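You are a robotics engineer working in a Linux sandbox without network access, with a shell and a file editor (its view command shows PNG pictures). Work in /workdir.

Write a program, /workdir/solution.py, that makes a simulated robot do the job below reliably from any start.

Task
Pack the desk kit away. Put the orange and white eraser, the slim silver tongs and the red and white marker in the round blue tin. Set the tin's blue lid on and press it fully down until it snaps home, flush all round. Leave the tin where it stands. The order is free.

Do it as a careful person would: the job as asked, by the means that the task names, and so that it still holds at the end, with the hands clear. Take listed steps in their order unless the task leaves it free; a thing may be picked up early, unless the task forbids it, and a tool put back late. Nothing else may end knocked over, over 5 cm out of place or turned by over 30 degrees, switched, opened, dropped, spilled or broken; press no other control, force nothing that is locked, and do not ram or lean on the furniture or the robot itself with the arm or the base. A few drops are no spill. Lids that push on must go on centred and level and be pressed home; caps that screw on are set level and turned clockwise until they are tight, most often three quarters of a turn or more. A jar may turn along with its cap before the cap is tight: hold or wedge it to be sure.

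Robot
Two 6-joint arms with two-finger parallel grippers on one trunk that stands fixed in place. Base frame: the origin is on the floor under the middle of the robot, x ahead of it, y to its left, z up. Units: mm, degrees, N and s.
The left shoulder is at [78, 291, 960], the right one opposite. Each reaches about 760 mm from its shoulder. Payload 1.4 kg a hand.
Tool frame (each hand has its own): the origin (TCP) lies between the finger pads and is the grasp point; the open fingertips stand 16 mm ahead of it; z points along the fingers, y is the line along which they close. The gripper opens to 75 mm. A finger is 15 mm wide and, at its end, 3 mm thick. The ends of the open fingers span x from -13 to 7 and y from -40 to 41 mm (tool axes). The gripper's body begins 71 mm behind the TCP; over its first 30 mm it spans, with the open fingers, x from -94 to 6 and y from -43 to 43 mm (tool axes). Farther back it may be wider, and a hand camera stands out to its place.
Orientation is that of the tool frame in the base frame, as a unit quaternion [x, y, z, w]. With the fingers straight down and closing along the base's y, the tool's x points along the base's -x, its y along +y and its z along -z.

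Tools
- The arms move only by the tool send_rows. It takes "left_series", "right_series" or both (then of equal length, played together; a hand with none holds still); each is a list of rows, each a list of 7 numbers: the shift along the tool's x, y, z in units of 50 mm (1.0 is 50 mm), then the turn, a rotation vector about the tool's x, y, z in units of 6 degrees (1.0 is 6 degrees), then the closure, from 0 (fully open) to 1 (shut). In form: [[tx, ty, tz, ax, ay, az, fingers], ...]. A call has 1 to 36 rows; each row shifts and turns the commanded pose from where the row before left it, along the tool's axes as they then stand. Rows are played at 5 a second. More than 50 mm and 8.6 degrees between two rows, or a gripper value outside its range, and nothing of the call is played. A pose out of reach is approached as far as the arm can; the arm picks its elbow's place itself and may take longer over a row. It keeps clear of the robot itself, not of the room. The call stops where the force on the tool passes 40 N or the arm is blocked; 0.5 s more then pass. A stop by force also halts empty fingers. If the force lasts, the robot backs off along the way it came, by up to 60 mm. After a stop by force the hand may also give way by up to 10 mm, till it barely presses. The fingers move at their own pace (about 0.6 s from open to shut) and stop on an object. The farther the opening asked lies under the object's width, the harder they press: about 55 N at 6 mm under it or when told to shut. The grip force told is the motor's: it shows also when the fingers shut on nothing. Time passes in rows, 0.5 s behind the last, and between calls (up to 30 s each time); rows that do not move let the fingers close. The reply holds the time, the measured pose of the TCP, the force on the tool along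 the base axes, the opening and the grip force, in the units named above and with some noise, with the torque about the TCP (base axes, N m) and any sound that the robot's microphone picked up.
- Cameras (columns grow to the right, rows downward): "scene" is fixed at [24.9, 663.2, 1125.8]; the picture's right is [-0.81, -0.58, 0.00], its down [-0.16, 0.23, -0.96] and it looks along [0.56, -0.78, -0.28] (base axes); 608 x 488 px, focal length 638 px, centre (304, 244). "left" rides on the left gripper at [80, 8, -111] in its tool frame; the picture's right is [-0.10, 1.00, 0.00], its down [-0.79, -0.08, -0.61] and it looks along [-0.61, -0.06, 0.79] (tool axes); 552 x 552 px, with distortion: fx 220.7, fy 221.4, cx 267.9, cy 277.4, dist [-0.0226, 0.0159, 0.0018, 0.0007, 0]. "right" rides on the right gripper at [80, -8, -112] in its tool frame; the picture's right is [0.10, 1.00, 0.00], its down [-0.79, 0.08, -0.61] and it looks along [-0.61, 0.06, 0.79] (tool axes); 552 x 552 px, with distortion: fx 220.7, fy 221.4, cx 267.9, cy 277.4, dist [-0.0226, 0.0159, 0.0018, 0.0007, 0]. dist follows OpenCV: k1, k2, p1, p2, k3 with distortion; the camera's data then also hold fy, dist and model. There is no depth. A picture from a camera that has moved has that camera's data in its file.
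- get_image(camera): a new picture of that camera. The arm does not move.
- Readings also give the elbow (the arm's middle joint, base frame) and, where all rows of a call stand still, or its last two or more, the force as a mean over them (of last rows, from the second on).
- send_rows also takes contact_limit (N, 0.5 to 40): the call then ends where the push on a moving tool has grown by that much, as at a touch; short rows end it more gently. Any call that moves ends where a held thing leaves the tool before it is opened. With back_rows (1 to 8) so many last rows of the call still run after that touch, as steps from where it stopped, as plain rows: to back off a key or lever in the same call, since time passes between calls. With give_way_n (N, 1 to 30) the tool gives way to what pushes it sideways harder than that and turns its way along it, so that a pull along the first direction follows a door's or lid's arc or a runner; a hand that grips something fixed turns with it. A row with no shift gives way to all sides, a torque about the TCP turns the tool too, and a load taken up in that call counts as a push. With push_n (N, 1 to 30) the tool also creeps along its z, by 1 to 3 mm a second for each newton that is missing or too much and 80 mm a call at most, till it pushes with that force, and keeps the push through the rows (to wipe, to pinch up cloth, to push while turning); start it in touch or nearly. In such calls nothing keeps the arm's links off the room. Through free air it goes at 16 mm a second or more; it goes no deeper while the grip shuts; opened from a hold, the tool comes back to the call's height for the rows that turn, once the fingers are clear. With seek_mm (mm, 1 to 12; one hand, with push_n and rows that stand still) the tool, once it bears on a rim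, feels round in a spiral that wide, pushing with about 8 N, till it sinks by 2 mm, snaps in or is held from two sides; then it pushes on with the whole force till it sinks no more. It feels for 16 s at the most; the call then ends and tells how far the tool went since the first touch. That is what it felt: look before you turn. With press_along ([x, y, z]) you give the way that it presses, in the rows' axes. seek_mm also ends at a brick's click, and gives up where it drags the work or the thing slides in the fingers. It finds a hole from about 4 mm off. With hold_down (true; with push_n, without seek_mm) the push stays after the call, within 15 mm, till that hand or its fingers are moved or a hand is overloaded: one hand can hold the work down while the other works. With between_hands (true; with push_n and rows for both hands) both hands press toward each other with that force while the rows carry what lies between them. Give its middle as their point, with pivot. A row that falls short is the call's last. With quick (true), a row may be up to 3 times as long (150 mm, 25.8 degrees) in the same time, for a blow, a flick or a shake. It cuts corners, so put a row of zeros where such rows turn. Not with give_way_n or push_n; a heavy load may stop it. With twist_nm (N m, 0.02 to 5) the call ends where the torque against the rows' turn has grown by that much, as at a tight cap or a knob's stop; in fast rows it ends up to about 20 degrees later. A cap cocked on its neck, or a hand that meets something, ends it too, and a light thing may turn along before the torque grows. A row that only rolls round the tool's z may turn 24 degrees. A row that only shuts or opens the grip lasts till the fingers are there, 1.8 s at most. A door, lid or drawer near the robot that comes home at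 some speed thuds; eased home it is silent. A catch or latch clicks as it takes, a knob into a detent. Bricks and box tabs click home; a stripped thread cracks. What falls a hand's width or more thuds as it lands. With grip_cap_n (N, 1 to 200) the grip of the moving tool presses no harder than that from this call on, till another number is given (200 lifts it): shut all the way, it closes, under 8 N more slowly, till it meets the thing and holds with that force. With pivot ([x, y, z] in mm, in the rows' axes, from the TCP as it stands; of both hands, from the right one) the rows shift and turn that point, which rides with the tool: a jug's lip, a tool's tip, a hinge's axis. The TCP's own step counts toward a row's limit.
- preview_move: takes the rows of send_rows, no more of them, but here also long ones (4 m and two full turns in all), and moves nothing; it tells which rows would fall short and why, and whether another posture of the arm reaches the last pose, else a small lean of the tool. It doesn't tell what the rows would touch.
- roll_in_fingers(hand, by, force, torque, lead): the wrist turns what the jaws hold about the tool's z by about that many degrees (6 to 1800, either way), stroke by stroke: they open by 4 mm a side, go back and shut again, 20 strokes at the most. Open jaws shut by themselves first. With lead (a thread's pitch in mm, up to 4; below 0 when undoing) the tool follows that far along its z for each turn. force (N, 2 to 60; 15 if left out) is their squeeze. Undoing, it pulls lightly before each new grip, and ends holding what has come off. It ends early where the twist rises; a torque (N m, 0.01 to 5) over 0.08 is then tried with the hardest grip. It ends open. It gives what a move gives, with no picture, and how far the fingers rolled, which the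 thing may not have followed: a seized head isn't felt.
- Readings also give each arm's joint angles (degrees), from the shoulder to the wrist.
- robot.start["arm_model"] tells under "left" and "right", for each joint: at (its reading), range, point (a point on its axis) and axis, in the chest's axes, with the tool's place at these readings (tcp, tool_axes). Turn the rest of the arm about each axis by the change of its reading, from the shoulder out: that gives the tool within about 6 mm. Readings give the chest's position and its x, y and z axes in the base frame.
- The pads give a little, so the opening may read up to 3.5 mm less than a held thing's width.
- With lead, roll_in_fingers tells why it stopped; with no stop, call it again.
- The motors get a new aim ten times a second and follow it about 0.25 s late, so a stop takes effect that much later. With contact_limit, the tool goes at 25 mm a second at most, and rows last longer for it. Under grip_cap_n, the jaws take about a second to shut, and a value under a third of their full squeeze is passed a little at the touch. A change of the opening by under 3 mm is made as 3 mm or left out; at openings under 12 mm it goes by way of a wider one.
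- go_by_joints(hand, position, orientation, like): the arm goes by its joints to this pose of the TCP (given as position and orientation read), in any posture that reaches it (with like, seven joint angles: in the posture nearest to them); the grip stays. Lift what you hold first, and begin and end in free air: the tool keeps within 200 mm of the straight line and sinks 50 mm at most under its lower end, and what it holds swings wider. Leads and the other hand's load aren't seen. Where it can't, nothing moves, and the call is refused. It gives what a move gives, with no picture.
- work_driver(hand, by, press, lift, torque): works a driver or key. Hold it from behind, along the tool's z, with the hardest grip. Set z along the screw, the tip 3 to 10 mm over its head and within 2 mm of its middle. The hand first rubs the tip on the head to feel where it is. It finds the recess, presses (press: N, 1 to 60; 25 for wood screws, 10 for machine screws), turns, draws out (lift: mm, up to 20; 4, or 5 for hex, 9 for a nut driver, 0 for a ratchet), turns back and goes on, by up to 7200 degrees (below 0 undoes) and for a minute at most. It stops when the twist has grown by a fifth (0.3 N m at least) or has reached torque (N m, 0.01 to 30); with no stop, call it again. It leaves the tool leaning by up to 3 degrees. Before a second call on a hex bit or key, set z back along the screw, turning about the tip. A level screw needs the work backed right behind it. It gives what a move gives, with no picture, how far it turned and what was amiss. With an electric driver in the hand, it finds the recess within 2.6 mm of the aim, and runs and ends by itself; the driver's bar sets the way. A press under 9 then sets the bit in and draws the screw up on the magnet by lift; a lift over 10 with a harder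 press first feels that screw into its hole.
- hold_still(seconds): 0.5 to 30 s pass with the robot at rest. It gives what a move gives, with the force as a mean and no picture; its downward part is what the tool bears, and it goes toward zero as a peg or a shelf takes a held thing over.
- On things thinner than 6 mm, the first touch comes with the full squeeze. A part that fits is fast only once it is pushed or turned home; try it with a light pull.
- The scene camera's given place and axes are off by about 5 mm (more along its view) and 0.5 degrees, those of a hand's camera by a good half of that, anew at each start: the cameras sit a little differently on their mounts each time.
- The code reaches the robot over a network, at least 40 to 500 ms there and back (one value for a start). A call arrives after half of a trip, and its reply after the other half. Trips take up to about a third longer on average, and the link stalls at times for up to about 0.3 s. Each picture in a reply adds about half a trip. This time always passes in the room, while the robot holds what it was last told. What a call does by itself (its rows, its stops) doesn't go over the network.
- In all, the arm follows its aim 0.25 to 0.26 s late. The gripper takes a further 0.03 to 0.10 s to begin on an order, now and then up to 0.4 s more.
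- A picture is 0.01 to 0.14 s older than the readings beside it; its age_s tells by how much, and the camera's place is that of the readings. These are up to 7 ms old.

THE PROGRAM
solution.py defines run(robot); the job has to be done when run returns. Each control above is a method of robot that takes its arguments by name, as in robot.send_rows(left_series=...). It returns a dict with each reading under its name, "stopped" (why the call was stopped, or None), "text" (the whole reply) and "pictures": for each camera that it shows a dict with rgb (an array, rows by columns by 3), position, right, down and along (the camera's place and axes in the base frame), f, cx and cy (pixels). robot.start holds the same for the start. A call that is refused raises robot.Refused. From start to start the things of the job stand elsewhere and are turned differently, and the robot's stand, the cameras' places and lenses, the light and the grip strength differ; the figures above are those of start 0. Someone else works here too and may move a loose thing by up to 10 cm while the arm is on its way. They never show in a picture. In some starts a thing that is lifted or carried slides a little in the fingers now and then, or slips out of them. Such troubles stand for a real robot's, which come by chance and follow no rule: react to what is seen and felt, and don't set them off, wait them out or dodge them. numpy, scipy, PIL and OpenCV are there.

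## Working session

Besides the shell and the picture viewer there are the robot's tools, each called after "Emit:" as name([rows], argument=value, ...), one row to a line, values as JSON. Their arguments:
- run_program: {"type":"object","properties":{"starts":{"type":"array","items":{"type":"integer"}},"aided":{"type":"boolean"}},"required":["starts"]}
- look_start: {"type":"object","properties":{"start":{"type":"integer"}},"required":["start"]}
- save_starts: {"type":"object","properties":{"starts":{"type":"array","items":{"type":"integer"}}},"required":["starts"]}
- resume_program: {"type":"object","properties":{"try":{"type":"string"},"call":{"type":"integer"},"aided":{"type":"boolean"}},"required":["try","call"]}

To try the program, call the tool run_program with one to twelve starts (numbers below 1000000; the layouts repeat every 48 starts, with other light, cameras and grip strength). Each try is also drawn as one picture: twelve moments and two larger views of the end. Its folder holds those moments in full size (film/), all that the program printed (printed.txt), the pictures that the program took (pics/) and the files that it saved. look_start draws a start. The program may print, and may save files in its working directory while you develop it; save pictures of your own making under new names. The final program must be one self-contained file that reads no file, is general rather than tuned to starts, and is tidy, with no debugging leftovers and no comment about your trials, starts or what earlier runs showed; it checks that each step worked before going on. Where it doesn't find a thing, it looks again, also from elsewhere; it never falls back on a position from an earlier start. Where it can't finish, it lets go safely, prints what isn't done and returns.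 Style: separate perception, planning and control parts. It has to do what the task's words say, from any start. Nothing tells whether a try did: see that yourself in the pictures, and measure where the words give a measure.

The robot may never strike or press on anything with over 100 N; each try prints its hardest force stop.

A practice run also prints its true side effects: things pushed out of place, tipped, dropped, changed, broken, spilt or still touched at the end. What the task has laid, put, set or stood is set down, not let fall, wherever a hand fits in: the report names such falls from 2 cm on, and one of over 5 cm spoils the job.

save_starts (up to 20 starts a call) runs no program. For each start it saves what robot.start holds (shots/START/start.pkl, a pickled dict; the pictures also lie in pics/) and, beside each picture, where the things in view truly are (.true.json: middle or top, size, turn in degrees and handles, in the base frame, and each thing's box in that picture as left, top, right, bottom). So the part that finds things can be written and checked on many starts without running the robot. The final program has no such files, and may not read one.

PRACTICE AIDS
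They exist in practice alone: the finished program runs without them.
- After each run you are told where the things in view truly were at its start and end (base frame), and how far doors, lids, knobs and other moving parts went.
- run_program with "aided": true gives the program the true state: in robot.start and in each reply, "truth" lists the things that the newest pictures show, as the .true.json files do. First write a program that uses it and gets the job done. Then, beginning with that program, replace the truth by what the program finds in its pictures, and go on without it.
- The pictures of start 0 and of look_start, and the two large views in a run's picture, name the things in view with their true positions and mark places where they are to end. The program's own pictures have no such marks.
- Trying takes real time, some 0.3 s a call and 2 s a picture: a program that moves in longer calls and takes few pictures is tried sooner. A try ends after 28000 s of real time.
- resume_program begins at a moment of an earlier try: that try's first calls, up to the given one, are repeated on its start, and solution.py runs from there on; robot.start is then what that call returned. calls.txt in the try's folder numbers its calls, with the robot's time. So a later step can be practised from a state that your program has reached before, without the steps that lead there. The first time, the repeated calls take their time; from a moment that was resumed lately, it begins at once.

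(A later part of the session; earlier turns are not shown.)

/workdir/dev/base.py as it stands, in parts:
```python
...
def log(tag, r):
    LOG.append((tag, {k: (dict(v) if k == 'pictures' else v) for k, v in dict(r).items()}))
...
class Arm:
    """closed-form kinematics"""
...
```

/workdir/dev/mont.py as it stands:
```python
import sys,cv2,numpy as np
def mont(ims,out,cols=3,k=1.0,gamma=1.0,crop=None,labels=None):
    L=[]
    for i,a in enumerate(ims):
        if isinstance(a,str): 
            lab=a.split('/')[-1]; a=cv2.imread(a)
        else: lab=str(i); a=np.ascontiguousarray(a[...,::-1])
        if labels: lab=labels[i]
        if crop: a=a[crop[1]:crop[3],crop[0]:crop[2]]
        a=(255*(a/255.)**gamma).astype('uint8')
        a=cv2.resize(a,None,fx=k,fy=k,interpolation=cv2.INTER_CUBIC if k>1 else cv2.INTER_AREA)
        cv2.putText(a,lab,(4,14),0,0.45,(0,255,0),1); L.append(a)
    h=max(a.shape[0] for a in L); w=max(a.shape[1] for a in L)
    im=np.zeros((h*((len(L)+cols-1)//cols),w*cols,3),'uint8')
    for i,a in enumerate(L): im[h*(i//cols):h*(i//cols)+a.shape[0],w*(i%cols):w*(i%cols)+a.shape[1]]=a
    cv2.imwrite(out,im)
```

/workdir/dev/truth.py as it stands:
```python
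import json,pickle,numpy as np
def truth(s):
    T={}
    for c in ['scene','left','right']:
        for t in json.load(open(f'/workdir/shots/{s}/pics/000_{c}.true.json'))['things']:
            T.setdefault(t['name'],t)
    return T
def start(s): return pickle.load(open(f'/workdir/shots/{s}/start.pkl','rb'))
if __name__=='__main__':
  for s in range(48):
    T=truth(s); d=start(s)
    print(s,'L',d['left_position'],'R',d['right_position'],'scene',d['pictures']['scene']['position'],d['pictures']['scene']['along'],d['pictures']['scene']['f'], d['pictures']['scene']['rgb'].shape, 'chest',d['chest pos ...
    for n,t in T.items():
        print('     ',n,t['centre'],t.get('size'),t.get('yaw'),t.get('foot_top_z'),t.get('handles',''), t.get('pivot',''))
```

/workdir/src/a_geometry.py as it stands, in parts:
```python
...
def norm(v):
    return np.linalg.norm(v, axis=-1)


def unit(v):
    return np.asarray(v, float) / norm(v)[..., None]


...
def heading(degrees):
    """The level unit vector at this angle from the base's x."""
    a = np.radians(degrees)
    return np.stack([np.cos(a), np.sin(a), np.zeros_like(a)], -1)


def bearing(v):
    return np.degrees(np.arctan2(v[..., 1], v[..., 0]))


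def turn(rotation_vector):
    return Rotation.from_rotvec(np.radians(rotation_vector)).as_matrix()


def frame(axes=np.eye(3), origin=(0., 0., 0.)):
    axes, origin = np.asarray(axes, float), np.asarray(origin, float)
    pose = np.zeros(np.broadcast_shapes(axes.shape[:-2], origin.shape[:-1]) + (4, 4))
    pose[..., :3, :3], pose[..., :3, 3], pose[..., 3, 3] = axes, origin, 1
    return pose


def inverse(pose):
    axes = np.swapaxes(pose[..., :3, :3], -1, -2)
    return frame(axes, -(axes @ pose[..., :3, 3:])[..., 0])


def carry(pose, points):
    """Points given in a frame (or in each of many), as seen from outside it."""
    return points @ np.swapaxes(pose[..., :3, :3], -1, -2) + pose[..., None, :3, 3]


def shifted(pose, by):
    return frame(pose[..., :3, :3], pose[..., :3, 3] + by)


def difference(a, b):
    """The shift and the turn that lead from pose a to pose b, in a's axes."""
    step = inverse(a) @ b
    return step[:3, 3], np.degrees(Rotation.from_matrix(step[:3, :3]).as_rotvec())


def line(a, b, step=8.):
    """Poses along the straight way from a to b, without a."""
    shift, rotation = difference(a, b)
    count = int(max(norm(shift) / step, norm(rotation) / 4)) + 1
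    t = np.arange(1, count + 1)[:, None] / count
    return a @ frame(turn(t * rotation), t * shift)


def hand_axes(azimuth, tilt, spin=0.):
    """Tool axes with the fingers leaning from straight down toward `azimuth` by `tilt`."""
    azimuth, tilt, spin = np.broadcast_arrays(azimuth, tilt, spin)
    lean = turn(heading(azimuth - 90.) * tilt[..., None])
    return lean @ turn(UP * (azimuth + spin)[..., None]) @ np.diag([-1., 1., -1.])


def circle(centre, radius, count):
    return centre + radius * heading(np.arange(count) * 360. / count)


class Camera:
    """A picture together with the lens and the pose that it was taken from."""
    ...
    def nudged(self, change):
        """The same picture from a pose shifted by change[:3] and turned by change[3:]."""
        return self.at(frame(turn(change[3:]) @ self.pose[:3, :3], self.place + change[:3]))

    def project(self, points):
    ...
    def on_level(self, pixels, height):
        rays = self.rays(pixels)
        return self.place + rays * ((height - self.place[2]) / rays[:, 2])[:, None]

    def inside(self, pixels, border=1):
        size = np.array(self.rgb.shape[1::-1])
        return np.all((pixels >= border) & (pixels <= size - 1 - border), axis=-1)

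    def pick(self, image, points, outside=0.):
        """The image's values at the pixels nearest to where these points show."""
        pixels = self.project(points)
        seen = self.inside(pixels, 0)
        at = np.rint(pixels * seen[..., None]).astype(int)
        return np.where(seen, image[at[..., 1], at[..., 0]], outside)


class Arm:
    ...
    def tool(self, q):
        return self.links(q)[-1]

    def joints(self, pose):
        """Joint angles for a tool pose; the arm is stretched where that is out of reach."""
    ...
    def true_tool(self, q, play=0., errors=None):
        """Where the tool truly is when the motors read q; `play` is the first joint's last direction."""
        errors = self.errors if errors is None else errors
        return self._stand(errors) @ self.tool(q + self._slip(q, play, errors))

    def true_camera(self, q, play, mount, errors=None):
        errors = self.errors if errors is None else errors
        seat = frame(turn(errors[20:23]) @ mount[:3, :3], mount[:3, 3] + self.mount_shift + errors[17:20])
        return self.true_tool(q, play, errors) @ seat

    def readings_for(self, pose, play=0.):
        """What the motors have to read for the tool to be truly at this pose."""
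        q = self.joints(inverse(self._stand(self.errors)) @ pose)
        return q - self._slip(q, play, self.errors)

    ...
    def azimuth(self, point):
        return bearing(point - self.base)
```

```bash
cd /workdir/src
cat > b_tin.py <<'E'


# ======================================================================================
# Perception
# ======================================================================================

def blueness(rgb):
    """0 to 1: how clearly each pixel has the blue of the tin and its lid."""
    smooth = cv2.GaussianBlur(rgb.astype(np.float32), (0, 0), .7)
    red, blue = smooth[..., 0], smooth[..., 2]
    return np.clip(((blue - red) / (blue + red + 20) - .12) / .12, 0, 1)


def log_grey(rgb):
    return np.log(cv2.GaussianBlur(rgb.astype(np.float32).mean(2), (0, 0), .6) + 10)


def thin_lines(rgb):
    """0 to 1: nearness to a thin bright line."""
    grey = log_grey(rgb)
    ridge = grey - cv2.morphologyEx(grey, cv2.MORPH_OPEN, np.ones((5, 5), np.uint8))
    return cv2.GaussianBlur(cv2.dilate(np.clip(ridge / .2, 0, 1), np.ones((3, 3), np.uint8)), (0, 0), 1.5)


def colour_edges(rgb):
    levels = np.log(cv2.GaussianBlur(rgb.astype(np.float32), (0, 0), .6) + 10)
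    return np.sqrt((cv2.Sobel(levels, -1, 1, 0) ** 2 + cv2.Sobel(levels, -1, 0, 1) ** 2).mean(2))


def grid(*axes):
    return np.stack(np.meshgrid(*axes, indexing='ij'), -1).reshape(-1, len(axes))


def span(half, step):
    return step * np.arange(-round(half / step), round(half / step) + 1)


def search_tin(camera):
    """The middle of the open tin's rim, from one picture, and how well the picture bears it out."""
    blue, lines = blueness(camera.rgb), thin_lines(camera.rgb)

    def score(rims):
        toward = bearing(camera.place - rims)[:, None]
        wide = np.degrees(np.arccos(np.clip(TIN_RADIUS / norm((camera.place - rims)[:, :2]), 0, 1)))[:, None]
        front = heading(toward + wide * np.linspace(-.85, .85, 13))
        sides = heading(toward + wide * np.array([-1., 1.]))
        around = heading(toward + np.arange(0., 360., 15.))

        def mean(image, ways, radius, depths):
            return np.mean([camera.pick(image, rims[:, None] + radius * ways - d * UP).mean(1) for d in depths], 0)

        wall = mean(blue, front, TIN_RADIUS, (7, 20, 40, 65, 78)) + .5 * mean(blue, sides, 92, (15, 40, 70))
        beside = mean(blue, sides, 106, (15, 40, 70)) + mean(blue, front, 103, (92,))
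        mouth = mean(blue, around, 82, (0,)) + mean(blue, front, 95, (-4,))
        return (wall - .5 * beside - .6 * mouth + .4 * mean(lines, around, RIM_RADIUS, (0,))) / 1.9

    rims = grid(np.arange(200., 900., 14), np.arange(-600., 600., 14), np.arange(700., 925., 14))
    rims = rims[camera.pick(blue, rims - 45 * UP) + camera.pick(blue, rims - 70 * UP) > 0]
    if not len(rims):
        return None, 0.
    best = rims[np.argsort(-score(rims))[:6]]
    for step in (5., 2.):
        rims = (best[:, None] + grid(*[span(3 * step, step)] * 3)).reshape(-1, 3)
        scores = score(rims)
        best = rims[np.argsort(-scores)[:2]]
    return best[0], scores.max()


def ring_misfit(camera, pixels, centre, radius):
    """How many pixels these picture points lie off a level circle."""
    out = camera.on_level(pixels, centre[2]) - centre
    out = unit(out)
    nearest = camera.project(centre + radius * out)
    along = unit(camera.project(centre + radius * out + np.cross(UP, out)) - nearest + 1e-9)
    gap = pixels - nearest
    return gap[:, 0] * along[:, 1] - gap[:, 1] * along[:, 0]


def crossing_profiles(camera, image, ring, half):
    """The image's profiles across a closed curve: the pixels, the values and which are in view."""
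    curve = camera.project(ring)
    along = unit(np.roll(curve, -1, 0) - np.roll(curve, 1, 0) + 1e-9)
    pixels = curve[:, None] + along[:, None, ::-1] * [1, -1] * span(half, .5)[:, None]
    values = map_coordinates(image, [pixels[..., 1], pixels[..., 0]], order=1, mode='nearest')
    return pixels, values, camera.inside(pixels, 3)


def strongest_peaks(pixels, response, least, keep):
    """The places of each profile's highest peaks, to a fraction of a pixel."""
    before, here, after = response[:, :-2], response[:, 1:-1], response[:, 2:]
    height = np.where((here > before) & (here >= after) & (here > least), here, 0)
    rows = np.repeat(np.arange(len(height)), keep)
    columns = np.argsort(-height, axis=1)[:, :keep].ravel()
    found = height[rows, columns] > 0
    at = rows[found], columns[found]
    part = .5 * (before[at] - after[at]) / (before[at] - 2 * here[at] + after[at])
    return pixels[:, 1:-1][at] + part[:, None] * (pixels[:, 2:][at] - pixels[:, 1:-1][at])


def aim_at_rim(camera, rim, doubt):
    """The turn (up to `doubt` degrees) and advance of the camera that bring the tin where it shows."""
    blue, lines = blueness(camera.rgb), thin_lines(camera.rgb)
    wall = np.vstack([circle(rim - depth * UP, TIN_RADIUS, 40) for depth in (8, 25, 50, 75)])
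    wall = wall[dot((wall - rim)[:, :2], (camera.place - wall)[:, :2]) > 0]
    points = np.vstack([circle(rim, RIM_RADIUS, 90), circle(rim, 90., 40), wall]) - camera.place
    view = unit(rim - camera.place)
    side = unit(np.cross(view, [.01, 0., 1.]))
    turns = grid(span(doubt, .5), span(doubt, .5)) @ np.array([side, np.cross(view, side)])
    best = -np.inf, None
    for advance in span(2.5 * doubt, 7.):
        seen = (points - advance * view) @ turn(turns) + camera.place
        colour = camera.pick(blue, seen[:, 90:])
        scores = (camera.pick(lines, seen[:, :90]).mean(1) - .7 * colour[:, :40].mean(1)
                  + .7 * colour[:, 40:].sum(1) / max(len(wall), 40))
        if scores.max() > best[0]:
            best = scores.max(), np.r_[advance * view, turns[scores.argmax()]]
    return best[1]


def trace_rim(camera, rim, doubt):
    """The pixels of the rim's bright line and the camera that fits them, or None if too few show."""
    grey, change = log_grey(camera.rgb), aim_at_rim(camera, rim, doubt)
    for half, slack in ((10, 2.), (7, 1.), (4, .5)):
        pixels, values, seen = crossing_profiles(camera.nudged(change), grey, circle(rim, RIM_RADIUS, 240), half + 2.5)
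        ridge = np.minimum(values[:, 5:-5] - values[:, :-10], values[:, 5:-5] - values[:, 10:]) * seen[:, 5:-5]
        found = strongest_peaks(pixels[:, 5:-5], ridge, .05, 2)
        if len(found) < 60:
            return None
        change = least_squares(
            lambda c: np.r_[ring_misfit(camera.nudged(c), found, rim, RIM_RADIUS), c * [.03, .03, .03, .1, .1, 1]],
            change, loss='cauchy', f_scale=slack).x
    fitted = camera.nudged(change)
    found = found[np.abs(ring_misfit(fitted, found, rim, RIM_RADIUS)) < .8]
    sectors = np.unique(bearing(fitted.on_level(found, rim[2]) - rim) // 15) if len(found) else []
    return (found, fitted) if len(found) >= 110 and len(sectors) >= 16 else None


def mount_shift(views):
    """How far a hand's camera sits from its given place, by where the open fingers show."""
    edges = np.sqrt(np.median([colour_edges(view.camera.rgb) for view in views], 0))
    strokes = [((5, 42.2, 12), (5, 45.3, -7), 12), ((5, 47.4, -13), (5, 60.8, -45), 18),
               ((5, 62.7, -53), (5, 62.7, -58), 4), ((-10, 37.6, 12), (-40, 39.8, -18), 12),
               ((5, 40.7, 18), (5, 40.7, 18), 3)]
    outline = np.vstack([np.linspace(*stroke) for stroke in strokes])
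    outline = np.vstack([outline, outline * [1, -1, 1]])
    camera = views[0].camera.at(views[0].mount)
    shifts = grid(span(12, 1.), span(7, 1.), span(12, 1.))
    rough, fine = (cv2.GaussianBlur(edges, (0, 0), blur) for blur in (1.2, .6))
    first = shifts[camera.pick(rough, outline - shifts[:, None]).mean(1).argmax()]
    return minimize(lambda shift: -map_coordinates(fine, camera.project(outline - shift).T[::-1], order=1).mean(),
                    first, method='Nelder-Mead',
                    options=dict(initial_simplex=first + .7 * np.eye(4, 3), xatol=.02, fatol=1e-5)).x


@dataclass
class View:
    """A hand's picture with the state of the arm that took it."""
    camera: Camera
    arm: Arm
    q: np.ndarray
    play: float
    mount: np.ndarray

    def placed(self, errors=None):
        return self.camera.at(self.arm.true_camera(self.q, self.play, self.mount, errors))


def calibrate(arm, sightings, rim):
    """Fits the arm's errors to pairs of a view and its rim pixels; returns each pair's misfit."""
    def misfits(scaled):
        return [ring_misfit(view.placed(scaled * arm.SPREAD), pixels[::3], rim, RIM_RADIUS)
                for view, pixels in sightings]

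    def residuals(scaled):
        return np.concatenate([scaled] + [m / np.sqrt(len(m)) / .15 for m in misfits(scaled)])

    scaled = least_squares(residuals, arm.errors / arm.SPREAD, method='lm', xtol=1e-4, ftol=1e-4).x
    arm.errors = scaled * arm.SPREAD
    return np.array([np.sqrt(np.mean(m ** 2)) for m in misfits(scaled)])
E
cd ..; cat > dev/lib.py <<'E'
import glob,sys,pickle,json,time
sys.path.insert(0,'/workdir/dev')
for _f in sorted(glob.glob('/workdir/src/*.py')): exec(compile(open(_f).read(),_f,'exec'))
from truth import truth,start
from mont import mont
np.set_printoptions(precision=1,suppress=True,linewidth=200)
def draw(im,uv,col,k=1,closed=True,off=(0,0)):
    cv2.polylines(im,[np.round(((np.clip(uv,-2000,2000)-off+.5)*k-.5)*16).astype(np.int32)],closed,col,1,cv2.LINE_AA,4)
def rpose(d,side): return frame(Rotation.from_quat(d[side+'_orientation']).as_matrix(),d[side+'_position'])
E
cd dev; cat > t21.py <<'E'
from lib import *
for s in range(48):
    d=start(s); c=np.r_[truth(s)['stamp tin']['centre'][:2],810]; o=f'{s}'
    for n in ('scene','left','right'):
        t=time.time(); p,sc=search_tin(Camera(d['pictures'][n])); o+=f' | {None if p is None else p-c} {sc:.2f}'
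    print(o,round(time.time()-t,1))
E
python3 t21.py
```

```text
0 | [-3.  7.  6.] 0.88 | [ -40. -241.  -63.] 0.33 | [13. 15. 21.] 0.54 0.2
1 | [ 8. -2. -3.] 0.97 | [34.  5.  5.] 0.50 | [-35.  12.  51.] 0.47 0.2
2 | [ 26. -43. -28.] 0.68 | [ -7.  17. -25.] 0.45 | [ 55.   7. -75.] 0.35 0.1
3 | [ 0. -6. -7.] 0.92 | [-6. -1. 13.] 0.46 | [10. 33.  7.] 0.56 0.1
4 | [-3. -5. -1.] 0.89 | [ 18.  -4. -33.] 0.47 | [-41.   1.  60.] 0.42 0.1
5 | [-1. -1.  0.] 0.89 | [ 133. -188.  -28.] 0.34 | [  422. -1012.    11.] 0.19 0.1
6 | [5. 3. 4.] 0.91 | [-187. -149.  -11.] 0.39 | [-220. -125.   12.] 0.39 0.2
7 | [ -3. -12.  -1.] 0.87 | [ 5. -2. -5.] 0.45 | [ 44.   1. -61.] 0.52 0.1
8 | [ 5.  9. -6.] 0.97 | [ -28. -262.  -20.] 0.36 | [ 62.   2. -43.] 0.51 0.2
9 | [ -1. -53. -21.] 0.82 | [ -67. -297.  -29.] 0.29 | [-57.   9.  75.] 0.40 0.1
10 | [4. 5. 2.] 0.85 | [-27.  -4.  37.] 0.44 | [ -55. -256.  -14.] 0.32 0.2
11 | [-8. -7. 11.] 0.86 | [ -41. -262.  -38.] 0.31 | [ 58.  16. -61.] 0.39 0.2
12 | [7. 4. 3.] 0.85 | [  1. -14.  -9.] 0.61 | [ 39.  34. -29.] 0.73 0.1
13 | [-7.  5.  3.] 0.84 | [ 76. -19. -93.] 0.33 | [ -49. -217.  -29.] 0.39 0.2
14 | [-10.   3. -15.] 0.97 | [ 36. -16. -33.] 0.49 | [ -9. -41.  19.] 0.23 0.1
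15 | [ 10.  -1. -11.] 0.96 | [-21.  -2.  31.] 0.47 | [ 51.  11. -35.] 0.62 0.1
16 | [ 15. -13. -19.] 0.80 | [ 114. -397.  -67.] 0.30 | [-18. -88.  18.] 0.25 0.2
17 | [-6. 25. -3.] 0.89 | [ 35.   5. -19.] 0.40 | [-3.  2.  0.] 0.80 0.2
18 | [ 5. -2.  2.] 0.96 | [ -61. -260.  -25.] 0.28 | [ -25. -212.  -41.] 0.32 0.2
19 | [ 3. -7. -8.] 0.89 | [  90. -462. -101.] 0.24 | [31.  9.  7.] 0.48 0.2
20 | [-14. -10.  13.] 0.96 | [11. 13. -4.] 0.69 | [60.  1. -1.] 0.57 0.2
21 | [ 5. -8. -6.] 0.84 | [-35.  14.  24.] 0.40 | [-12.   2.   5.] 0.50 0.1
22 | [ 3. -1. -7.] 0.85 | [-11. -10. -33.] 0.59 | [-11.  12.   2.] 0.89 0.2
23 | [-5. -7. -5.] 0.93 | [-54.   2.  40.] 0.45 | [ -86. -115.  109.] 0.37 0.2
24 | [-5.  5. 15.] 0.91 | [ -48. -251.  -18.] 0.31 | [-126.  -87.  129.] 0.34 0.2
25 | [ 3.  0. -1.] 0.80 | [ -27. -254.  -35.] 0.28 | [15.  5. -5.] 0.78 0.2
26 | [  25. -188.  -86.] 0.38 | [ -53. -266.   25.] 0.25 | [ -63. -237.  -37.] 0.36 0.2
27 | [-4.  9.  5.] 0.83 | [ -49. -269.   -9.] 0.33 | [-114. -205.   93.] 0.33 0.2
28 | [ 5. -3.  0.] 0.90 | [ -2.   8. -11.] 0.53 | [17. 10. -5.] 0.76 0.2
29 | [ 6. -5. -5.] 0.84 | [ 18. -40.  25.] 0.46 | [ 26.  19. -11.] 0.54 0.2
30 | [ -2.  -4. -14.] 0.83 | [ 0. -9. -5.] 0.61 | [-12.  -5. -11.] 0.86 0.2
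31 | [ 5. -3. -8.] 0.86 | [-149. -134.  110.] 0.26 | [ 27.  19. -26.] 0.57 0.2
32 | [ 0. -1. -5.] 0.88 | [ 89.   3. -61.] 0.35 | [ -46. -227.  -13.] 0.28 0.2
33 | [-9. -3. -7.] 0.94 | [ -39. -256.   -6.] 0.28 | [ 67.  33. -61.] 0.34 0.2
34 | [  8. -10.  -3.] 0.88 | [ 77.  14. -71.] 0.43 | [ 59.  12. -75.] 0.46 0.2
35 | [7. 9. 6.] 0.90 | [ 44.  14. -23.] 0.63 | [-10.  18.  18.] 0.51 0.2
36 | [-10.  20.   6.] 0.80 | [ -15. -267.  -45.] 0.29 | [-100.  -99.  107.] 0.34 0.2
37 | [ -4. -12.  -8.] 0.87 | [ -43. -245.  -17.] 0.26 | [ 41.  21. -25.] 0.58 0.2
38 | [  9. -29.  -6.] 0.85 | [ 4. 17. 13.] 0.45 | [13. 22. -8.] 0.53 0.2
39 | [10.  2.  0.] 0.96 | [ -52. -243.  -27.] 0.32 | [ -92. -196.  131.] 0.36 0.2
40 | [ 3. -3. -5.] 0.90 | [164. -28. -76.] 0.49 | [16. 52. -4.] 0.53 0.2
41 | [19. 24. -6.] 0.90 | [-12. -17.  14.] 0.43 | [-21.  28. -19.] 0.42 0.2
42 | [ -5. -21.   7.] 0.86 | [  8. -17.  -5.] 0.55 | [40.  4. -5.] 0.58 0.2
43 | [  6. -30. -12.] 0.87 | [ 25. -29.  -9.] 0.53 | [ 0.  6. -5.] 0.52 0.2
44 | [-11.   6.   2.] 0.78 | [-15.  -4.  19.] 0.39 | [-25.  10.   3.] 0.53 0.2
45 | [ 2. 20.  2.] 0.89 | [ 28. -11. -41.] 0.36 | [ -70. -278.  -36.] 0.43 0.2
46 | [ -3. -10. -10.] 0.90 | [ 11.   5. -33.] 0.58 | [-7. 18. 17.] 0.87 0.3
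47 | [ -4. -12.   4.] 0.81 | [  4. -17.  12.] 0.53 | [  5. -31. -12.] 0.79 0.2
```

```bash
cd /workdir/dev; cat > t22.py <<'E'
from lib import *
ims=[]
for s in (26,2,9):
    cam=Camera(start(s)['pictures']['scene']); p,sc=search_tin(cam); im=cam.rgb.copy(); draw(im,cam.project(circle(p,98,60)),(255,0,0)); ims.append(im)
for s in (26,2,9):
    cam=Camera(start(s)['pictures']['scene']); ims.append(np.dstack([(blueness(cam.rgb)*255).astype('uint8')]*3))
mont(ims,'z.png',3,.8)
E
python3 t22.py
```

```text
(no output)
```

View /workdir/dev/z.png

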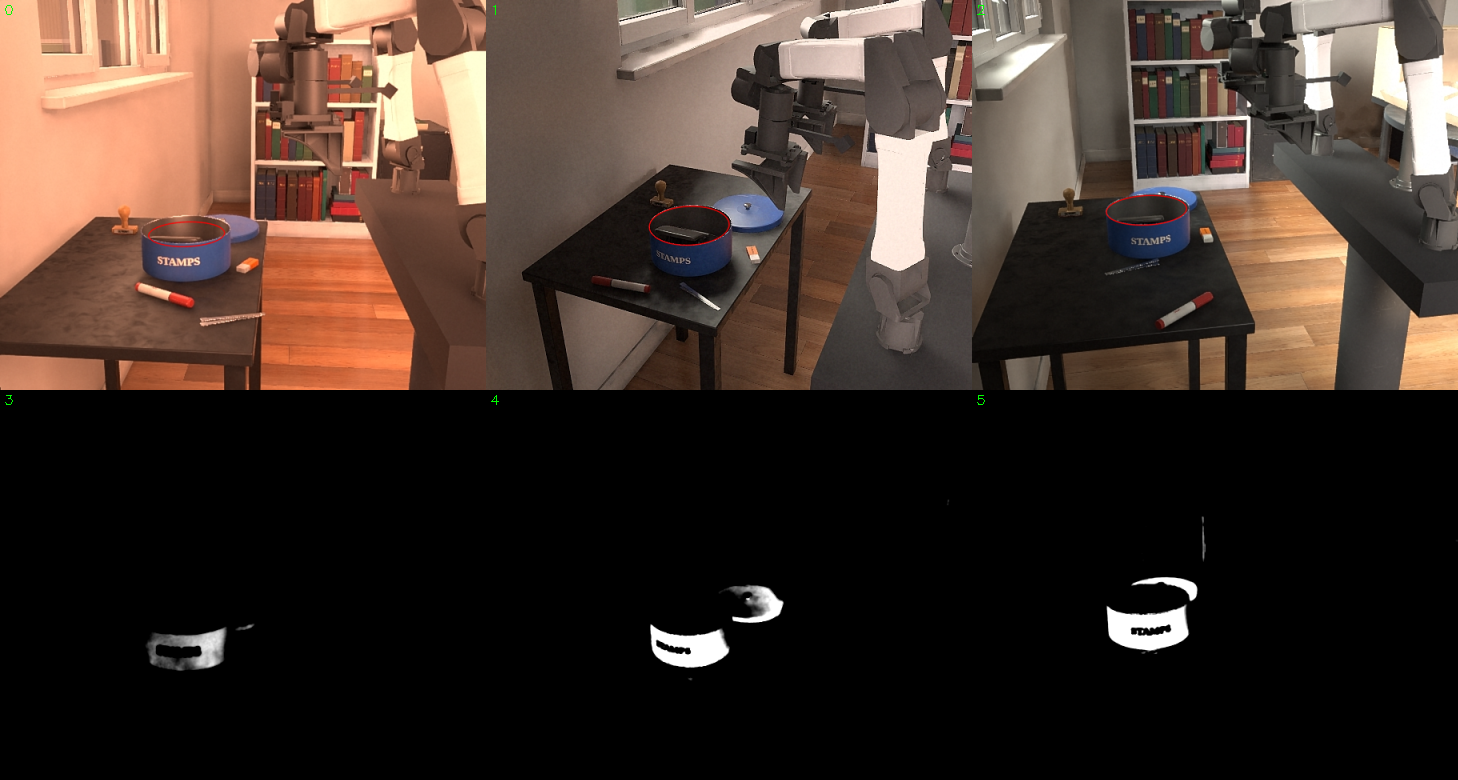

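```bash
cd /workdir/src
python3 - <<'E'
s=open('b_tin.py').read()
s=s.replace('''def blueness(rgb):''','''def develop(picture):
    """A Camera with the colour cast taken out. A hand's camera has the grey gripper to go by."""
    camera = Camera(picture)
    rgb = camera.rgb.astype(np.float32)
    sample = rgb[380:, 215:325] if 'dist' in picture else rgb
    sample = cv2.blur(sample, (5, 5))[::3, ::3].reshape(-1, 3)
    usable = (sample.max(1) < 245) & (sample.min(1) > 12)
    if usable.sum() > 50:
        tints = sample[usable] / sample[usable].mean(1, keepdims=True)
        coolness = tints[:, 2] - tints[:, 0]
        low, high = np.percentile(coolness, (55, 85))
        rgb = rgb / tints[(coolness >= low) & (coolness <= high)].mean(0)
    camera.rgb = rgb
    return camera


def blueness(rgb):''')
s=s.replace("rgb.astype(np.float32), (0, 0), .7","rgb, (0, 0), .7").replace("rgb.astype(np.float32).mean(2)","rgb.mean(2)").replace("cv2.GaussianBlur(rgb.astype(np.float32), (0, 0), .6)","cv2.GaussianBlur(rgb, (0, 0), .6)")
s=s.replace("- .12) / .12","- .15) / .12")
open('b_tin.py','w').write(s)
E
cd ../dev; sed -i 's/search_tin(Camera(/search_tin(develop(/' t21.py; python3 t21.py | cut -d'|' -f1,2 | paste - - - 
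cat > t23.py <<'E'
from lib import *
for s in (2,7,20):
    L=pickle.load(open(f'/workdir/runs/006_start{s}/log.pkl','rb')); st=L[-1][1]; rim=np.r_[truth(s)['stamp tin']['centre'][:2],810]
    for side in ('left','right'):
        a=Arm(st,side); V=[]; S=[]; t0=time.time()
        for t,d in L[:-1]:
            if d['side']!=side or 'pic' not in d: continue
            T=rpose(d,side); cam=develop(d['pic']); q=a.joints(T); lag=a.joints(frame(d['cR'],d['cp']))-q
            V.append(View(cam,a,q,np.clip(lag[0]/.2,-1,1),inverse(T)@cam.pose))
        a.mount_shift=mount_shift(V)
        for v in V:
            r=trace_rim(v.placed(),rim,9)
            if r: S.append((v,r[0]))
        t1=time.time(); m=calibrate(a,S[::2],rim); t2=time.time()
        test=[np.sqrt(np.mean(ring_misfit(v.placed(),p,rim,RIM_RADIUS)**2)) for v,p in S[1::2]]
        print(s,side,len(S),a.mount_shift,m,np.array(test),round(t1-t0),round(t2-t1,1)); print('    ',a.errors/a.SPREAD)
E
python3 t23.py
```

```text
0 | [-3.  7.  6.] 0.88 	1 | [ 6. -8. -1.] 0.97 	2 | [ 27. -44. -31.] 0.71 
3 | [ 0. -6. -7.] 0.90 	4 | [-3. -5. -1.] 0.90 	5 | [ 15. -15. -10.] 0.85 
6 | [5. 3. 4.] 0.90 	7 | [ -3. -12.  -1.] 0.86 	8 | [ 0.  3. -2.] 0.97 
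9 | [ -1. -33. -12.] 0.84 	10 | [4. 5. 2.] 0.85 	11 | [-10.  -4.  13.] 0.86 
12 | [5. 6. 5.] 0.83 	13 | [-7.  5.  3.] 0.87 	14 | [-10.   3. -15.] 0.97 
15 | [ 10.  -1. -11.] 0.96 	16 | [ 11.  -1. -12.] 0.78 	17 | [ -1.  49. -12.] 0.89 
18 | [ 5. -2.  2.] 0.96 	19 | [  5. -17. -16.] 0.88 	20 | [-14. -10.  13.] 0.96 
21 | [  5. -10.  -8.] 0.83 	22 | [ 5.  0. -7.] 0.84 	23 | [-5. -7. -5.] 0.92 
24 | [-3.  3. 13.] 0.91 	25 | [ 12. -17. -13.] 0.77 	26 | [ -8.  -3. -12.] 0.86 
27 | [-4.  9.  5.] 0.82 	28 | [ 5. -3.  0.] 0.89 	29 | [ 5. -3. -5.] 0.83 
30 | [  0.  -8. -16.] 0.82 	31 | [ 1.  3. -6.] 0.86 	32 | [ 0. -3. -6.] 0.88 
33 | [-9. -3. -7.] 0.95 	34 | [ 7. -5. -1.] 0.87 	35 | [7. 9. 6.] 0.89 
36 | [-1.  1. -8.] 0.80 	37 | [-4. -8. -6.] 0.89 	38 | [  9. -29.  -6.] 0.85 
39 | [11.  6. -4.] 0.95 	40 | [-1. -3. -5.] 0.86 	41 | [ 23.  32. -10.] 0.90 
42 | [ -5. -13.  11.] 0.85 	43 | [  6. -24. -10.] 0.87 	44 | [-6.  1. -1.] 0.87 
45 | [ 1.  8. -7.] 0.87 	46 | [ -3. -10. -10.] 0.91 	47 | [ -4. -12.   4.] 0.81 
2 left 14 [-3.7 -0.3  5.9] [0.3 0.3 0.4 0.5 0.4 0.4 0.4] [0.6 0.5 0.6 1.  0.7 0.6 0.8] 6 1.1
     [ 0.4  0.1 -0.  -1.7  0.4 -0.9  0.5  0.8  0.7  0.5 -0.3  0.2 -1.3 -0.1  0.3  1.  -1.1  0.6 -0.1 -0.6 -0.1 -1.   0.2]
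2 right 15 [ 4.9  0.  -1.7] [0.4 0.7 0.3 0.5 0.5 0.5 0.5 0.3] [1.6 1.5 0.2 0.5 0.4 0.3 0.6] 6 0.9
     [ 0.3  0.5 -0.3 -1.1  0.5 -0.   0.4 -0.   1.1 -2.9 -0.4 -0.2 -0.9 -0.   0.2 -0.1 -0.9  1.8  0.8 -1.1  0.6 -0.3 -0.9]
7 left 16 [1.3 1.  2. ] [0.4 0.3 0.6 0.6 0.5 0.4 0.4 0.4] [0.7 0.3 0.5 1.3 0.3 0.8 0.3 2.3] 6 0.7
     [ 0.1 -0.3 -1.   0.4  0.1 -0.1  1.3  0.2  0.4  1.4 -0.1 -0.  -0.1 -0.1 -0.6  0.6 -2.2 -0.9 -0.  -1.3 -0.3 -0.9 -0. ]
7 right 15 [-0.6 -0.  -3.2] [0.3 0.3 0.3 0.3 0.3 0.5 0.3 0.3] [0.6 0.5 0.8 0.6 0.8 1.  0.4] 5 1.1
     [ 0.1 -0.7  0.4 -0.8 -0.   0.6  2.1  0.3  1.3 -0.7  0.4 -0.7 -0.6 -0.1 -0.1  0.3 -1.6  1.1 -0.3 -1.2 -0.4 -0.5  0.3]
20 left 16 [ 6.1  1.9 -6.7] [0.3 0.4 0.6 0.4 0.4 0.5 0.4 0.4] [0.4 1.4 0.9 1.3 0.4 1.4 0.6 0.8] 6 0.9
     [ 0.   1.1  0.1  0.1 -0.  -1.2 -0.1 -0.3  1.1  1.5  0.1  0.2  0.1 -0.1  0.5  1.  -0.4  2.1  0.3 -1.8  0.8 -1.8 -0. ]
20 right 16 [ 1.8 -2.5 -0.4] [0.4 0.3 0.5 0.5 0.4 0.4 0.6 0.4] [0.8 1.2 0.6 0.7 0.5 1.7 1.9 1.7] 6 1.1
     [-0.3 -0.8 -0.6  2.3 -0.1 -1.6  2.9  0.1 -1.5 -1.1  0.4  0.2  1.4  0.3 -0.5 -0.8 -2.2 -0.9  0.5 -0.4 -0.5  0.3 -0.6]
```

```bash
cd /workdir/src
cat > d_paths.py <<'E'


# ======================================================================================
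# Planning
# ======================================================================================

FULL_OPENING = 75.
# Sections of a finger, in tool axes: z, the x of its back edge, and its thickness.
FINGER = np.array([[16, -6, 3.5], [8, -13, 5], [0, -20, 7], [-10, -30, 9.5], [-20, -41, 12.5],
                   [-30, -53, 17.5], [-40, -68, 22.5], [-50, -92, 27], [-68, -97, 28]], float)


def stroke(corners, spacing):
    corners = np.asarray(corners, float)
    return np.vstack([np.linspace(a, b, int(norm(b - a) / spacing) + 2) for a, b in zip(corners, corners[1:])])


def hand_points(opening):
    """Points on the fingers, the gripper's body and the camera, in tool axes."""
    z, back, thick = FINGER.T
    front, flat = np.full_like(z, 6.), np.zeros_like(z)
    edges = [(front, flat), (front, thick), (back, flat), (back, .6 * thick), ((front + back) / 2, .85 * thick)]
    finger = np.vstack([stroke(np.c_[x, opening / 2 + y, z], 7.) for x, y in edges])
    body = [stroke([(6, 43, z), (-94, 43, z), (-94, 0, z)], 8.) for z in (-71, -101)]
    body += [stroke([(6, 43, z), (6, 0, z)], 8.) for z in (-60, -101)]
    body += [stroke([(-10, 8, -116), (76, 8, -116)], 6.), stroke([(-10, 0, -101), (-10, 0, -170)], 10.)]
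    half = np.vstack([finger, *body, [91, 8, -125] + 17 * grid([-1, 0, 1], [0, .8], [-1, 0, 1]) * [.9, 1, .9]])
    return np.unique(np.round(np.vstack([half, half * [1, -1, 1]])), axis=0)


def lowest(poses, points):
    return carry(poses, points)[..., 2].min(-1)


def within_reach(arm, poses, bend=16.):
    """The same poses, drawn toward the shoulder as far as the arm needs."""
    poses = np.array(poses)
    for _ in range(80):
        short = arm.readings_for(poses)[..., 2] < arm.STRAIGHT + bend
        if not short.any():
            break
        poses = shifted(poses, -3 * short[..., None] * heading(arm.azimuth(poses[..., :3, 3])))
    return poses


def raised(arm, pose, points, height):
    """The pose lifted until these points of the hand and its load are above `height`."""
    return within_reach(arm, shifted(pose, UP * np.maximum(height - lowest(pose, points), 0)[..., None]))


def overhead_path(arm, start, goal, points, height):
    """Joint readings that lead straight up, over everything lower than `height`, and down to the goal."""
    first, last = raised(arm, start, points, height), raised(arm, goal, points, height)
    q0, q1 = arm.readings_for(first), arm.readings_for(last)
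    swing = arm.true_tool(np.linspace(q0, q1, int(np.abs(q1 - q0).max()) + 2)[1:])
    return arm.readings_for(np.concatenate([within_reach(arm, line(start, first)), raised(arm, swing, points, height),
                                            within_reach(arm, line(last, goal))[:-1], goal[None]]))


def viewpoint(arm, target, distance, tilt, swing=0., spin=0.):
    """A pose that shows `target` in the free part of the hand's picture, as near to the wish as is in reach."""
    axes = hand_axes(arm.azimuth(target) + swing, tilt, spin - swing)
    sight = axes @ [-.15, 0., .99]
    pose = within_reach(arm, frame(axes, target - distance * sight - axes @ CAMERA_IN_TOOL), 22.)
    for _ in range(3):
        wanted = unit(target - carry(pose, CAMERA_IN_TOOL[None])[0])
        sight = pose[:3, :3] @ [-.15, 0., .99]
        correction = turn(.6 * np.degrees(np.cross(sight, wanted)))
        pose = within_reach(arm, frame(correction @ pose[:3, :3], pose[:3, 3]), 22.)
    return pose


def rest_pose(arm):
    return frame(hand_axes(0., 10.), arm.base + [210., 40. * arm.sign, 40.])
E
cat > f_hand.py <<'E'


# ======================================================================================
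# Control
# ======================================================================================

class Trouble(Exception):
    """A step did not work."""


class Hand:
    """Moves one arm to true poses, making up for its joints' friction, and works its gripper and camera."""

    FRICTION = np.array([.27, .95, .7, .5, .5, .4])     # how far each joint trails its aim
    NEGLIGIBLE = np.array([.06, .07, .1, .2, .3, .5])

    def __init__(self, robot, side):
        self.robot, self.side = robot, side
        self.arm = Arm(robot.start, side)
        self._note(robot.start)
        self.mount = inverse(self.arm.tool(self.q)) @ Camera(robot.start['pictures'][side]).pose
        self.aim = self.q.copy()
        self.closure = 0.
        self.load = np.zeros((0, 3))    # points of what it holds, in tool axes

    def _note(self, reply):
        self.reply = reply
        axes = Rotation.from_quat(reply[self.side + '_orientation']).as_matrix()
        self.q = self.arm.joints(frame(axes, reply[self.side + '_position']))
        self.opening = reply[self.side + '_opening']

    @property
    def play(self):
        return float(np.clip((self.aim[0] - self.q[0]) / .2, -1, 1))

    @property
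    def pose(self):
        return self.arm.true_tool(self.q, self.play)

    @property
    def points(self):
        return np.vstack([hand_points(self.opening), self.load])

    def send(self, rows, **options):
        """Plays rows of shift and turn; tells whether they all ran."""
        series = [[*map(float, np.r_[shift / 50, rotation / 6]), self.closure] for shift, rotation in rows]
        self._note(self.robot.send_rows(**{self.side + '_series': series}, **options))
        return not self.reply['stopped']

    def stay(self, count=1, **options):
        return self.send([(np.zeros(3), np.zeros(3))] * count, **options)

    def _play(self, aims, step, **options):
        poses = self.arm.tool(np.vstack([self.aim, aims]))
        rows, last = [], poses[0]
        for pose, following in zip(poses[1:], [*poses[2:], None]):
            if following is not None:
                shift, rotation = difference(last, following)
                if norm(shift) < step and norm(rotation) < min(8., step / 3):
                    continue
            shift, rotation = difference(last, pose)
            parts = int(max(norm(shift) / 48, norm(rotation) / 8.4)) + 1
            rows += [(turn(-rotation * i / parts) @ shift / parts, rotation / parts) for i in range(parts)]
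            last = pose
        self.aim = aims[-1]
        for first in range(0, len(rows), 36):
            if not self.send(rows[first:first + 36], **options):
                self.aim = self.q + self.FRICTION * np.sign(aims[-1] - self.q)
                return False
        return True

    def follow(self, path, step=30., **options):
        """Leads the joints through these readings, `step` mm a row; tells whether nothing stopped it."""
        lead = np.clip(self.aim - self.q, -self.FRICTION, self.FRICTION)
        aims = []
        for before, q in zip([self.q, *path], path):
            lead = np.clip(lead + 10 * (q - before), -self.FRICTION, self.FRICTION)
            aims.append(q + lead)
        return self._play(np.array(aims), step, **options)

    def miss(self, goal):
        return goal[:3, 3] - self.pose[:3, 3]

    def settle(self, goal, within=1.5, tries=4):
        """Corrects what friction has left of the way to a pose in free air."""
        for _ in range(tries):
            if norm(self.miss(goal)) < within:
                break
            wanted = self.arm.readings_for(goal, self.play)
            way = np.sign(wanted - self.q)
            lead = way * np.clip(way * (self.aim - self.q), .85 * self.FRICTION, 4 * self.FRICTION)
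            aim = np.where(np.abs(wanted - self.q) > self.NEGLIGIBLE, wanted + lead, self.aim)
            if not self._play(aim[None], 30.):
                break

    def straight(self, goal, step=20., **options):
        return self.follow(self.arm.readings_for(line(self.pose, goal, min(step, 8.)), self.play), step, **options)

    def travel(self, goal, height):
        if not self.follow(overhead_path(self.arm, self.pose, goal, self.points, height)):
            raise Trouble(f'the {self.side} arm was stopped on its way ({self.reply["stopped"]})')

    def set_opening(self, opening, **options):
        self.closure = float(np.clip(1 - opening / FULL_OPENING, 0, 1))
        self.stay(3, **options)

    def look(self):
        camera = develop(self.robot.get_image(camera=self.side)['pictures'][self.side])
        self.q = self.arm.joints(camera.pose @ inverse(self.mount))
        return View(camera, self.arm, self.q, self.play, self.mount)
E
cd ..; cat > build.sh <<'E'
#!/bin/bash
# build.sh [exp files...] -> solution.py
cd /workdir; cat src/*.py "$@" > solution.py; python3 -m py_compile solution.py && wc -l solution.py
E
chmod +x build.sh
cat > exp/common.py <<'E'

import pickle, time
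np.set_printoptions(precision=1, suppress=True, linewidth=200)
LOG=[]
def dump(name='log.pkl'): pickle.dump(LOG,open(name,'wb'))
def tr(r): return {t['name']:t for t in r.get('truth',[])}
CAL=[(260,30,0,-65),(330,35,-50,-35),(230,45,0,0),(330,15,0,10),(330,35,50,35),(260,30,0,65),(220,40,25,20),(240,40,-25,-10)]
def setup(robot,sides=('left','right')):
    H={s:Hand(robot,s) for s in ('left','right')}
    T=tr(robot.start); rim=np.r_[T['stamp tin']['centre'][:2],810.]
    for h in H.values(): h.travel(rest_pose(h.arm),870)
    for s in sides:
        h=H[s]; V=[]
        for d,t,sw,sp in CAL:
            p=raised(h.arm,viewpoint(h.arm,rim,d,t,sw,sp),h.points,870)
            h.travel(p,865); h.stay(); V.append(h.look())
        h.arm.mount_shift=mount_shift(V)
        S=[(v,r[0]) for v in V for r in [trace_rim(v.placed(),rim,9)] if r]
        print(s,len(S),calibrate(h.arm,S,rim),h.arm.mount_shift,h.arm.errors/h.arm.SPREAD)
        h.travel(rest_pose(h.arm),870)
    return H,rim,T
E
cat > exp/e1.py <<'E'
def run(robot):
    H,rim,T=setup(robot,('left',)); h=H['left']; rng=np.random.default_rng(0)
    h.set_opening(30); print('opening',h.opening)
    for k,(r,az,tilt) in enumerate([(420,0,5),(480,-3,45),(560,0,30),(640,0,45)]):
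        p=h.arm.base*[1,1,0]+r*heading(az); p[2]=790; p[1]=min(p[1],rim[1]+330)
        P=frame(hand_axes(h.arm.azimuth(p),tilt),p); P=shifted(P,UP*(725+40-lowest(P,h.points)))
        print('--',P[:3,3],h.arm.readings_for(P))
        h.travel(P,850); print('travel miss',h.miss(P),h.aim-h.q)
        for i in range(4): h.settle(P,.5,1); print('  settle',h.miss(P),(h.aim-h.q).round(2).tolist())
        for dz in (-25,-8):
            P=shifted(P,UP*dz); h.straight(P,10); print('down',dz,h.miss(P),'gap',lowest(h.pose,h.points)-725,h.reply['left_wrist_force'])
        if k%2==0:
            for i in range(7):
                P=shifted(P,UP*-4); h._play((h.aim+h.arm.readings_for(P)-h.arm.readings_for(shifted(P,UP*4)))[None],10); h.stay(3)
                print('  push',h.miss(P),'gap %.1f'%(lowest(h.pose,h.points)-725),h.reply['left_wrist_force'],h.reply.get('left_mean force'))
        else:
            P=shifted(P,UP*-40); ok=h.straight(P,4,contact_limit=4); print(ok,'gap',lowest(h.pose,h.points)-725,h.reply['text'])
            h.stay(3); print('  after gap %.1f'%(lowest(h.pose,h.points)-725),h.reply['left_mean force'])
        P=shifted(h.pose,UP*30); h.straight(P,10); print('up',h.miss(P),(h.aim-h.q).round(2).tolist())
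        P=shifted(h.pose,UP*60); h.straight(P,10); print('up',h.miss(P),(h.aim-h.q).round(2).tolist())
    h.travel(rest_pose(h.arm),870)
E
./build.sh exp/common.py exp/e1.py
```

```text
681 solution.py
```

Emit:
run_program(starts=[13], aided=true)

```text
start 13: the program ran to its end; ended at 118 s after 95 calls; force stops 0; side effects: none; picture: runs/007_start13/film.png
truly, at the start (base frame, mm): eraser middle [434.0, 45.0, 731.0], turned -104.0 degrees; stamp tin middle [570.0, 68.0, 767.0], turned 180.0 degrees; stamp tongs middle [439.0, 170.0, 726.0], turned -14.0 degrees; marker pen middle [606.0, 227.0, 734.0], turned 16.0 degrees; lid middle [520.0, -172.0, 742.0], turned 180.0 degrees; stamp tongs leg middle [437.0, 160.0, 731.0], turned to -0.0 degrees (shut 0.0, open 4.0); hole punch lever middle [590.0, 78.0, 787.0], turned to -0.0 degrees (shut 0.0, open 16.0); hole punch middle [590.0, 68.0, 748.0], turned 180.0 degrees
truly, at the end (base frame, mm): eraser middle [434.0, 45.0, 731.0], turned -104.0 degrees; stamp tin middle [570.0, 68.0, 767.0], turned 180.0 degrees; stamp tongs middle [439.0, 170.0, 726.0], turned -14.0 degrees; marker pen middle [606.0, 227.0, 734.0], turned 16.0 degrees; lid middle [520.0, -172.0, 742.0], turned 180.0 degrees; stamp tongs leg middle [437.0, 160.0, 731.0], turned to -0.0 degrees (shut 0.0, open 4.0)
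truly, parts that move: stamp tongs leg turns from 0 (shut) to 4 (open) degrees: -0 at the start, -0 to -0 on the way, -0 at the end; hole punch lever turns from 0 (shut) to 16 (open) degrees: -0 at the start, -0 to -0 on the way, -0 at the end
0.78, 0.23]
  settle [ 0.6 -0.1 -1.7] [0.49, -0.27, -1.32, 0.02, 0.75, 0.19]
  settle [-1.5 -0.7 -4.2] [0.61, 1.27, -1.36, 0.48, 0.93, 0.27]
down -25 [ 4.  -1.7  1.5] gap 13.433918857157096 [-2.4, 0.7, 2.6]
down -8 [-0.5 -1.9 -0. ] gap 7.031003215264377 [-11.1, -0.1, 2.2]
  push [-1.  -0.7 -2.2] gap 5.1 [-5.7, 0.0, 1.8] [-6.04, 0.32, 1.36]
  push [-1.4 -1.4 -4.1] gap 3.0 [-6.4, -0.1, 3.0] [-6.6, 0.33, 3.13]
  push [-1.4 -0.9 -7.9] gap 2.8 [-7.4, -0.3, 4.4] [-7.32, 0.12, 4.34]
  push [ -1.1  -1.  -11.6] gap 2.5 [-6.9, 0.6, 5.3] [-8.42, 0.34, 5.85]
  push [ -1.2  -1.  -15.3] gap 2.2 [-10.9, 0.1, 6.6] [-10.03, 0.3, 7.74]
  push [ -1.2  -1.2 -19.1] gap 2.0 [-8.4, -0.3, 9.3] [-8.52, 0.31, 8.45]
  push [ -1.1  -0.8 -23. ] gap 1.9 [-6.3, 0.6, 9.3] [-6.06, 0.4, 9.82]
up [-1.9 -2.  -4.7] [0.17, -0.61, -0.34, 0.17, 0.24, 0.13]
up [ 1.6 -4.3 -1.3] [0.21, -0.29, -1.67, 0.94, 0.08, -0.3]
-- [700.3 300.1 780.6] [ 1.4 66.5 57.3 10.8 92.9 -2.3]
travel miss [ 4.3 -1.5  1.6] [ 0.5  1.7 -1.   0.1  0.8  0.1]
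  settle [3.  1.3 6.2] [0.39, 1.41, -1.51, 0.56, 0.6, -0.02]
  settle [-2.4 -2.9 -4.3] [0.15, -0.94, -0.27, -0.56, 0.84, 0.11]
  settle [ 0.8 -2.3  1.2] [0.42, -0.92, 0.34, -0.46, 0.73, 0.1]
  settle [-3.3 -0.4 -4.3] [0.51, -0.82, -0.29, -0.15, 0.92, 0.07]
down -25 [ 2.7 -1.4  1.3] gap 13.640637624428678 [-7.9, 0.0, 4.4]
down -8 [-1.  -2.3 -1.7] gap 8.635377476182043 [-6.7, -0.6, 2.8]
False gap 9.267514551924137 time: 108.7
left_position: [702.3, 296.4, 747.9]
left_orientation: [0.018, 0.921, 0.026, 0.388]
left_wrist_force: [2.5, 0.1, 0.2]
left_torque: [0.0, -0.03, 0.0]
left_opening: 30.2
left_finger_force: 0.1
left_joint angles: [1.2, 70.8, 0.0, 56.3, 7.2, 92.8, -2.2]
left_elbow: [329.0, 293.9, 1046.9]
right_position: [269.3, -340.2, 998.5]
right_orientation: [-0.002, 0.996, 0.002, 0.09]
right_wrist_force: [0.1, 0.8, -0.3]
right_torque: [0.03, 0.01, 0.02]
right_opening: 75.0
right_finger_force: 0.2
right_joint angles: [-10.3, -12.6, 0.0, 110.7, 71.8, 87.9, -10.4]
right_elbow: [23.1, -293.1, 1218.0]
left joints allow a turn about the tool's z of: [110.0, -120.0]
chest position: [0.3, 0.1, 960.0]
chest axes: [[1.0, 0.0, 0.0], [0.0, 1.0, 0.0], [0.0, 0.0, 1.0]]
stopped in row 2 (left hand): the force on the tool changed by as much as was asked; the commanded pose now lies on the row's line, as far along as the tool got
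  after gap 9.3 [-5.12, 0.25, 1.08]
up [ 1.6 -3.1 -3.4] [0.37, -0.59, -0.26, -0.91, 0.67, -0.45]
up [ 1.5 -6.2 -2.5] [0.43, -0.54, -0.81, -0.05, 0.62, -0.42]
```

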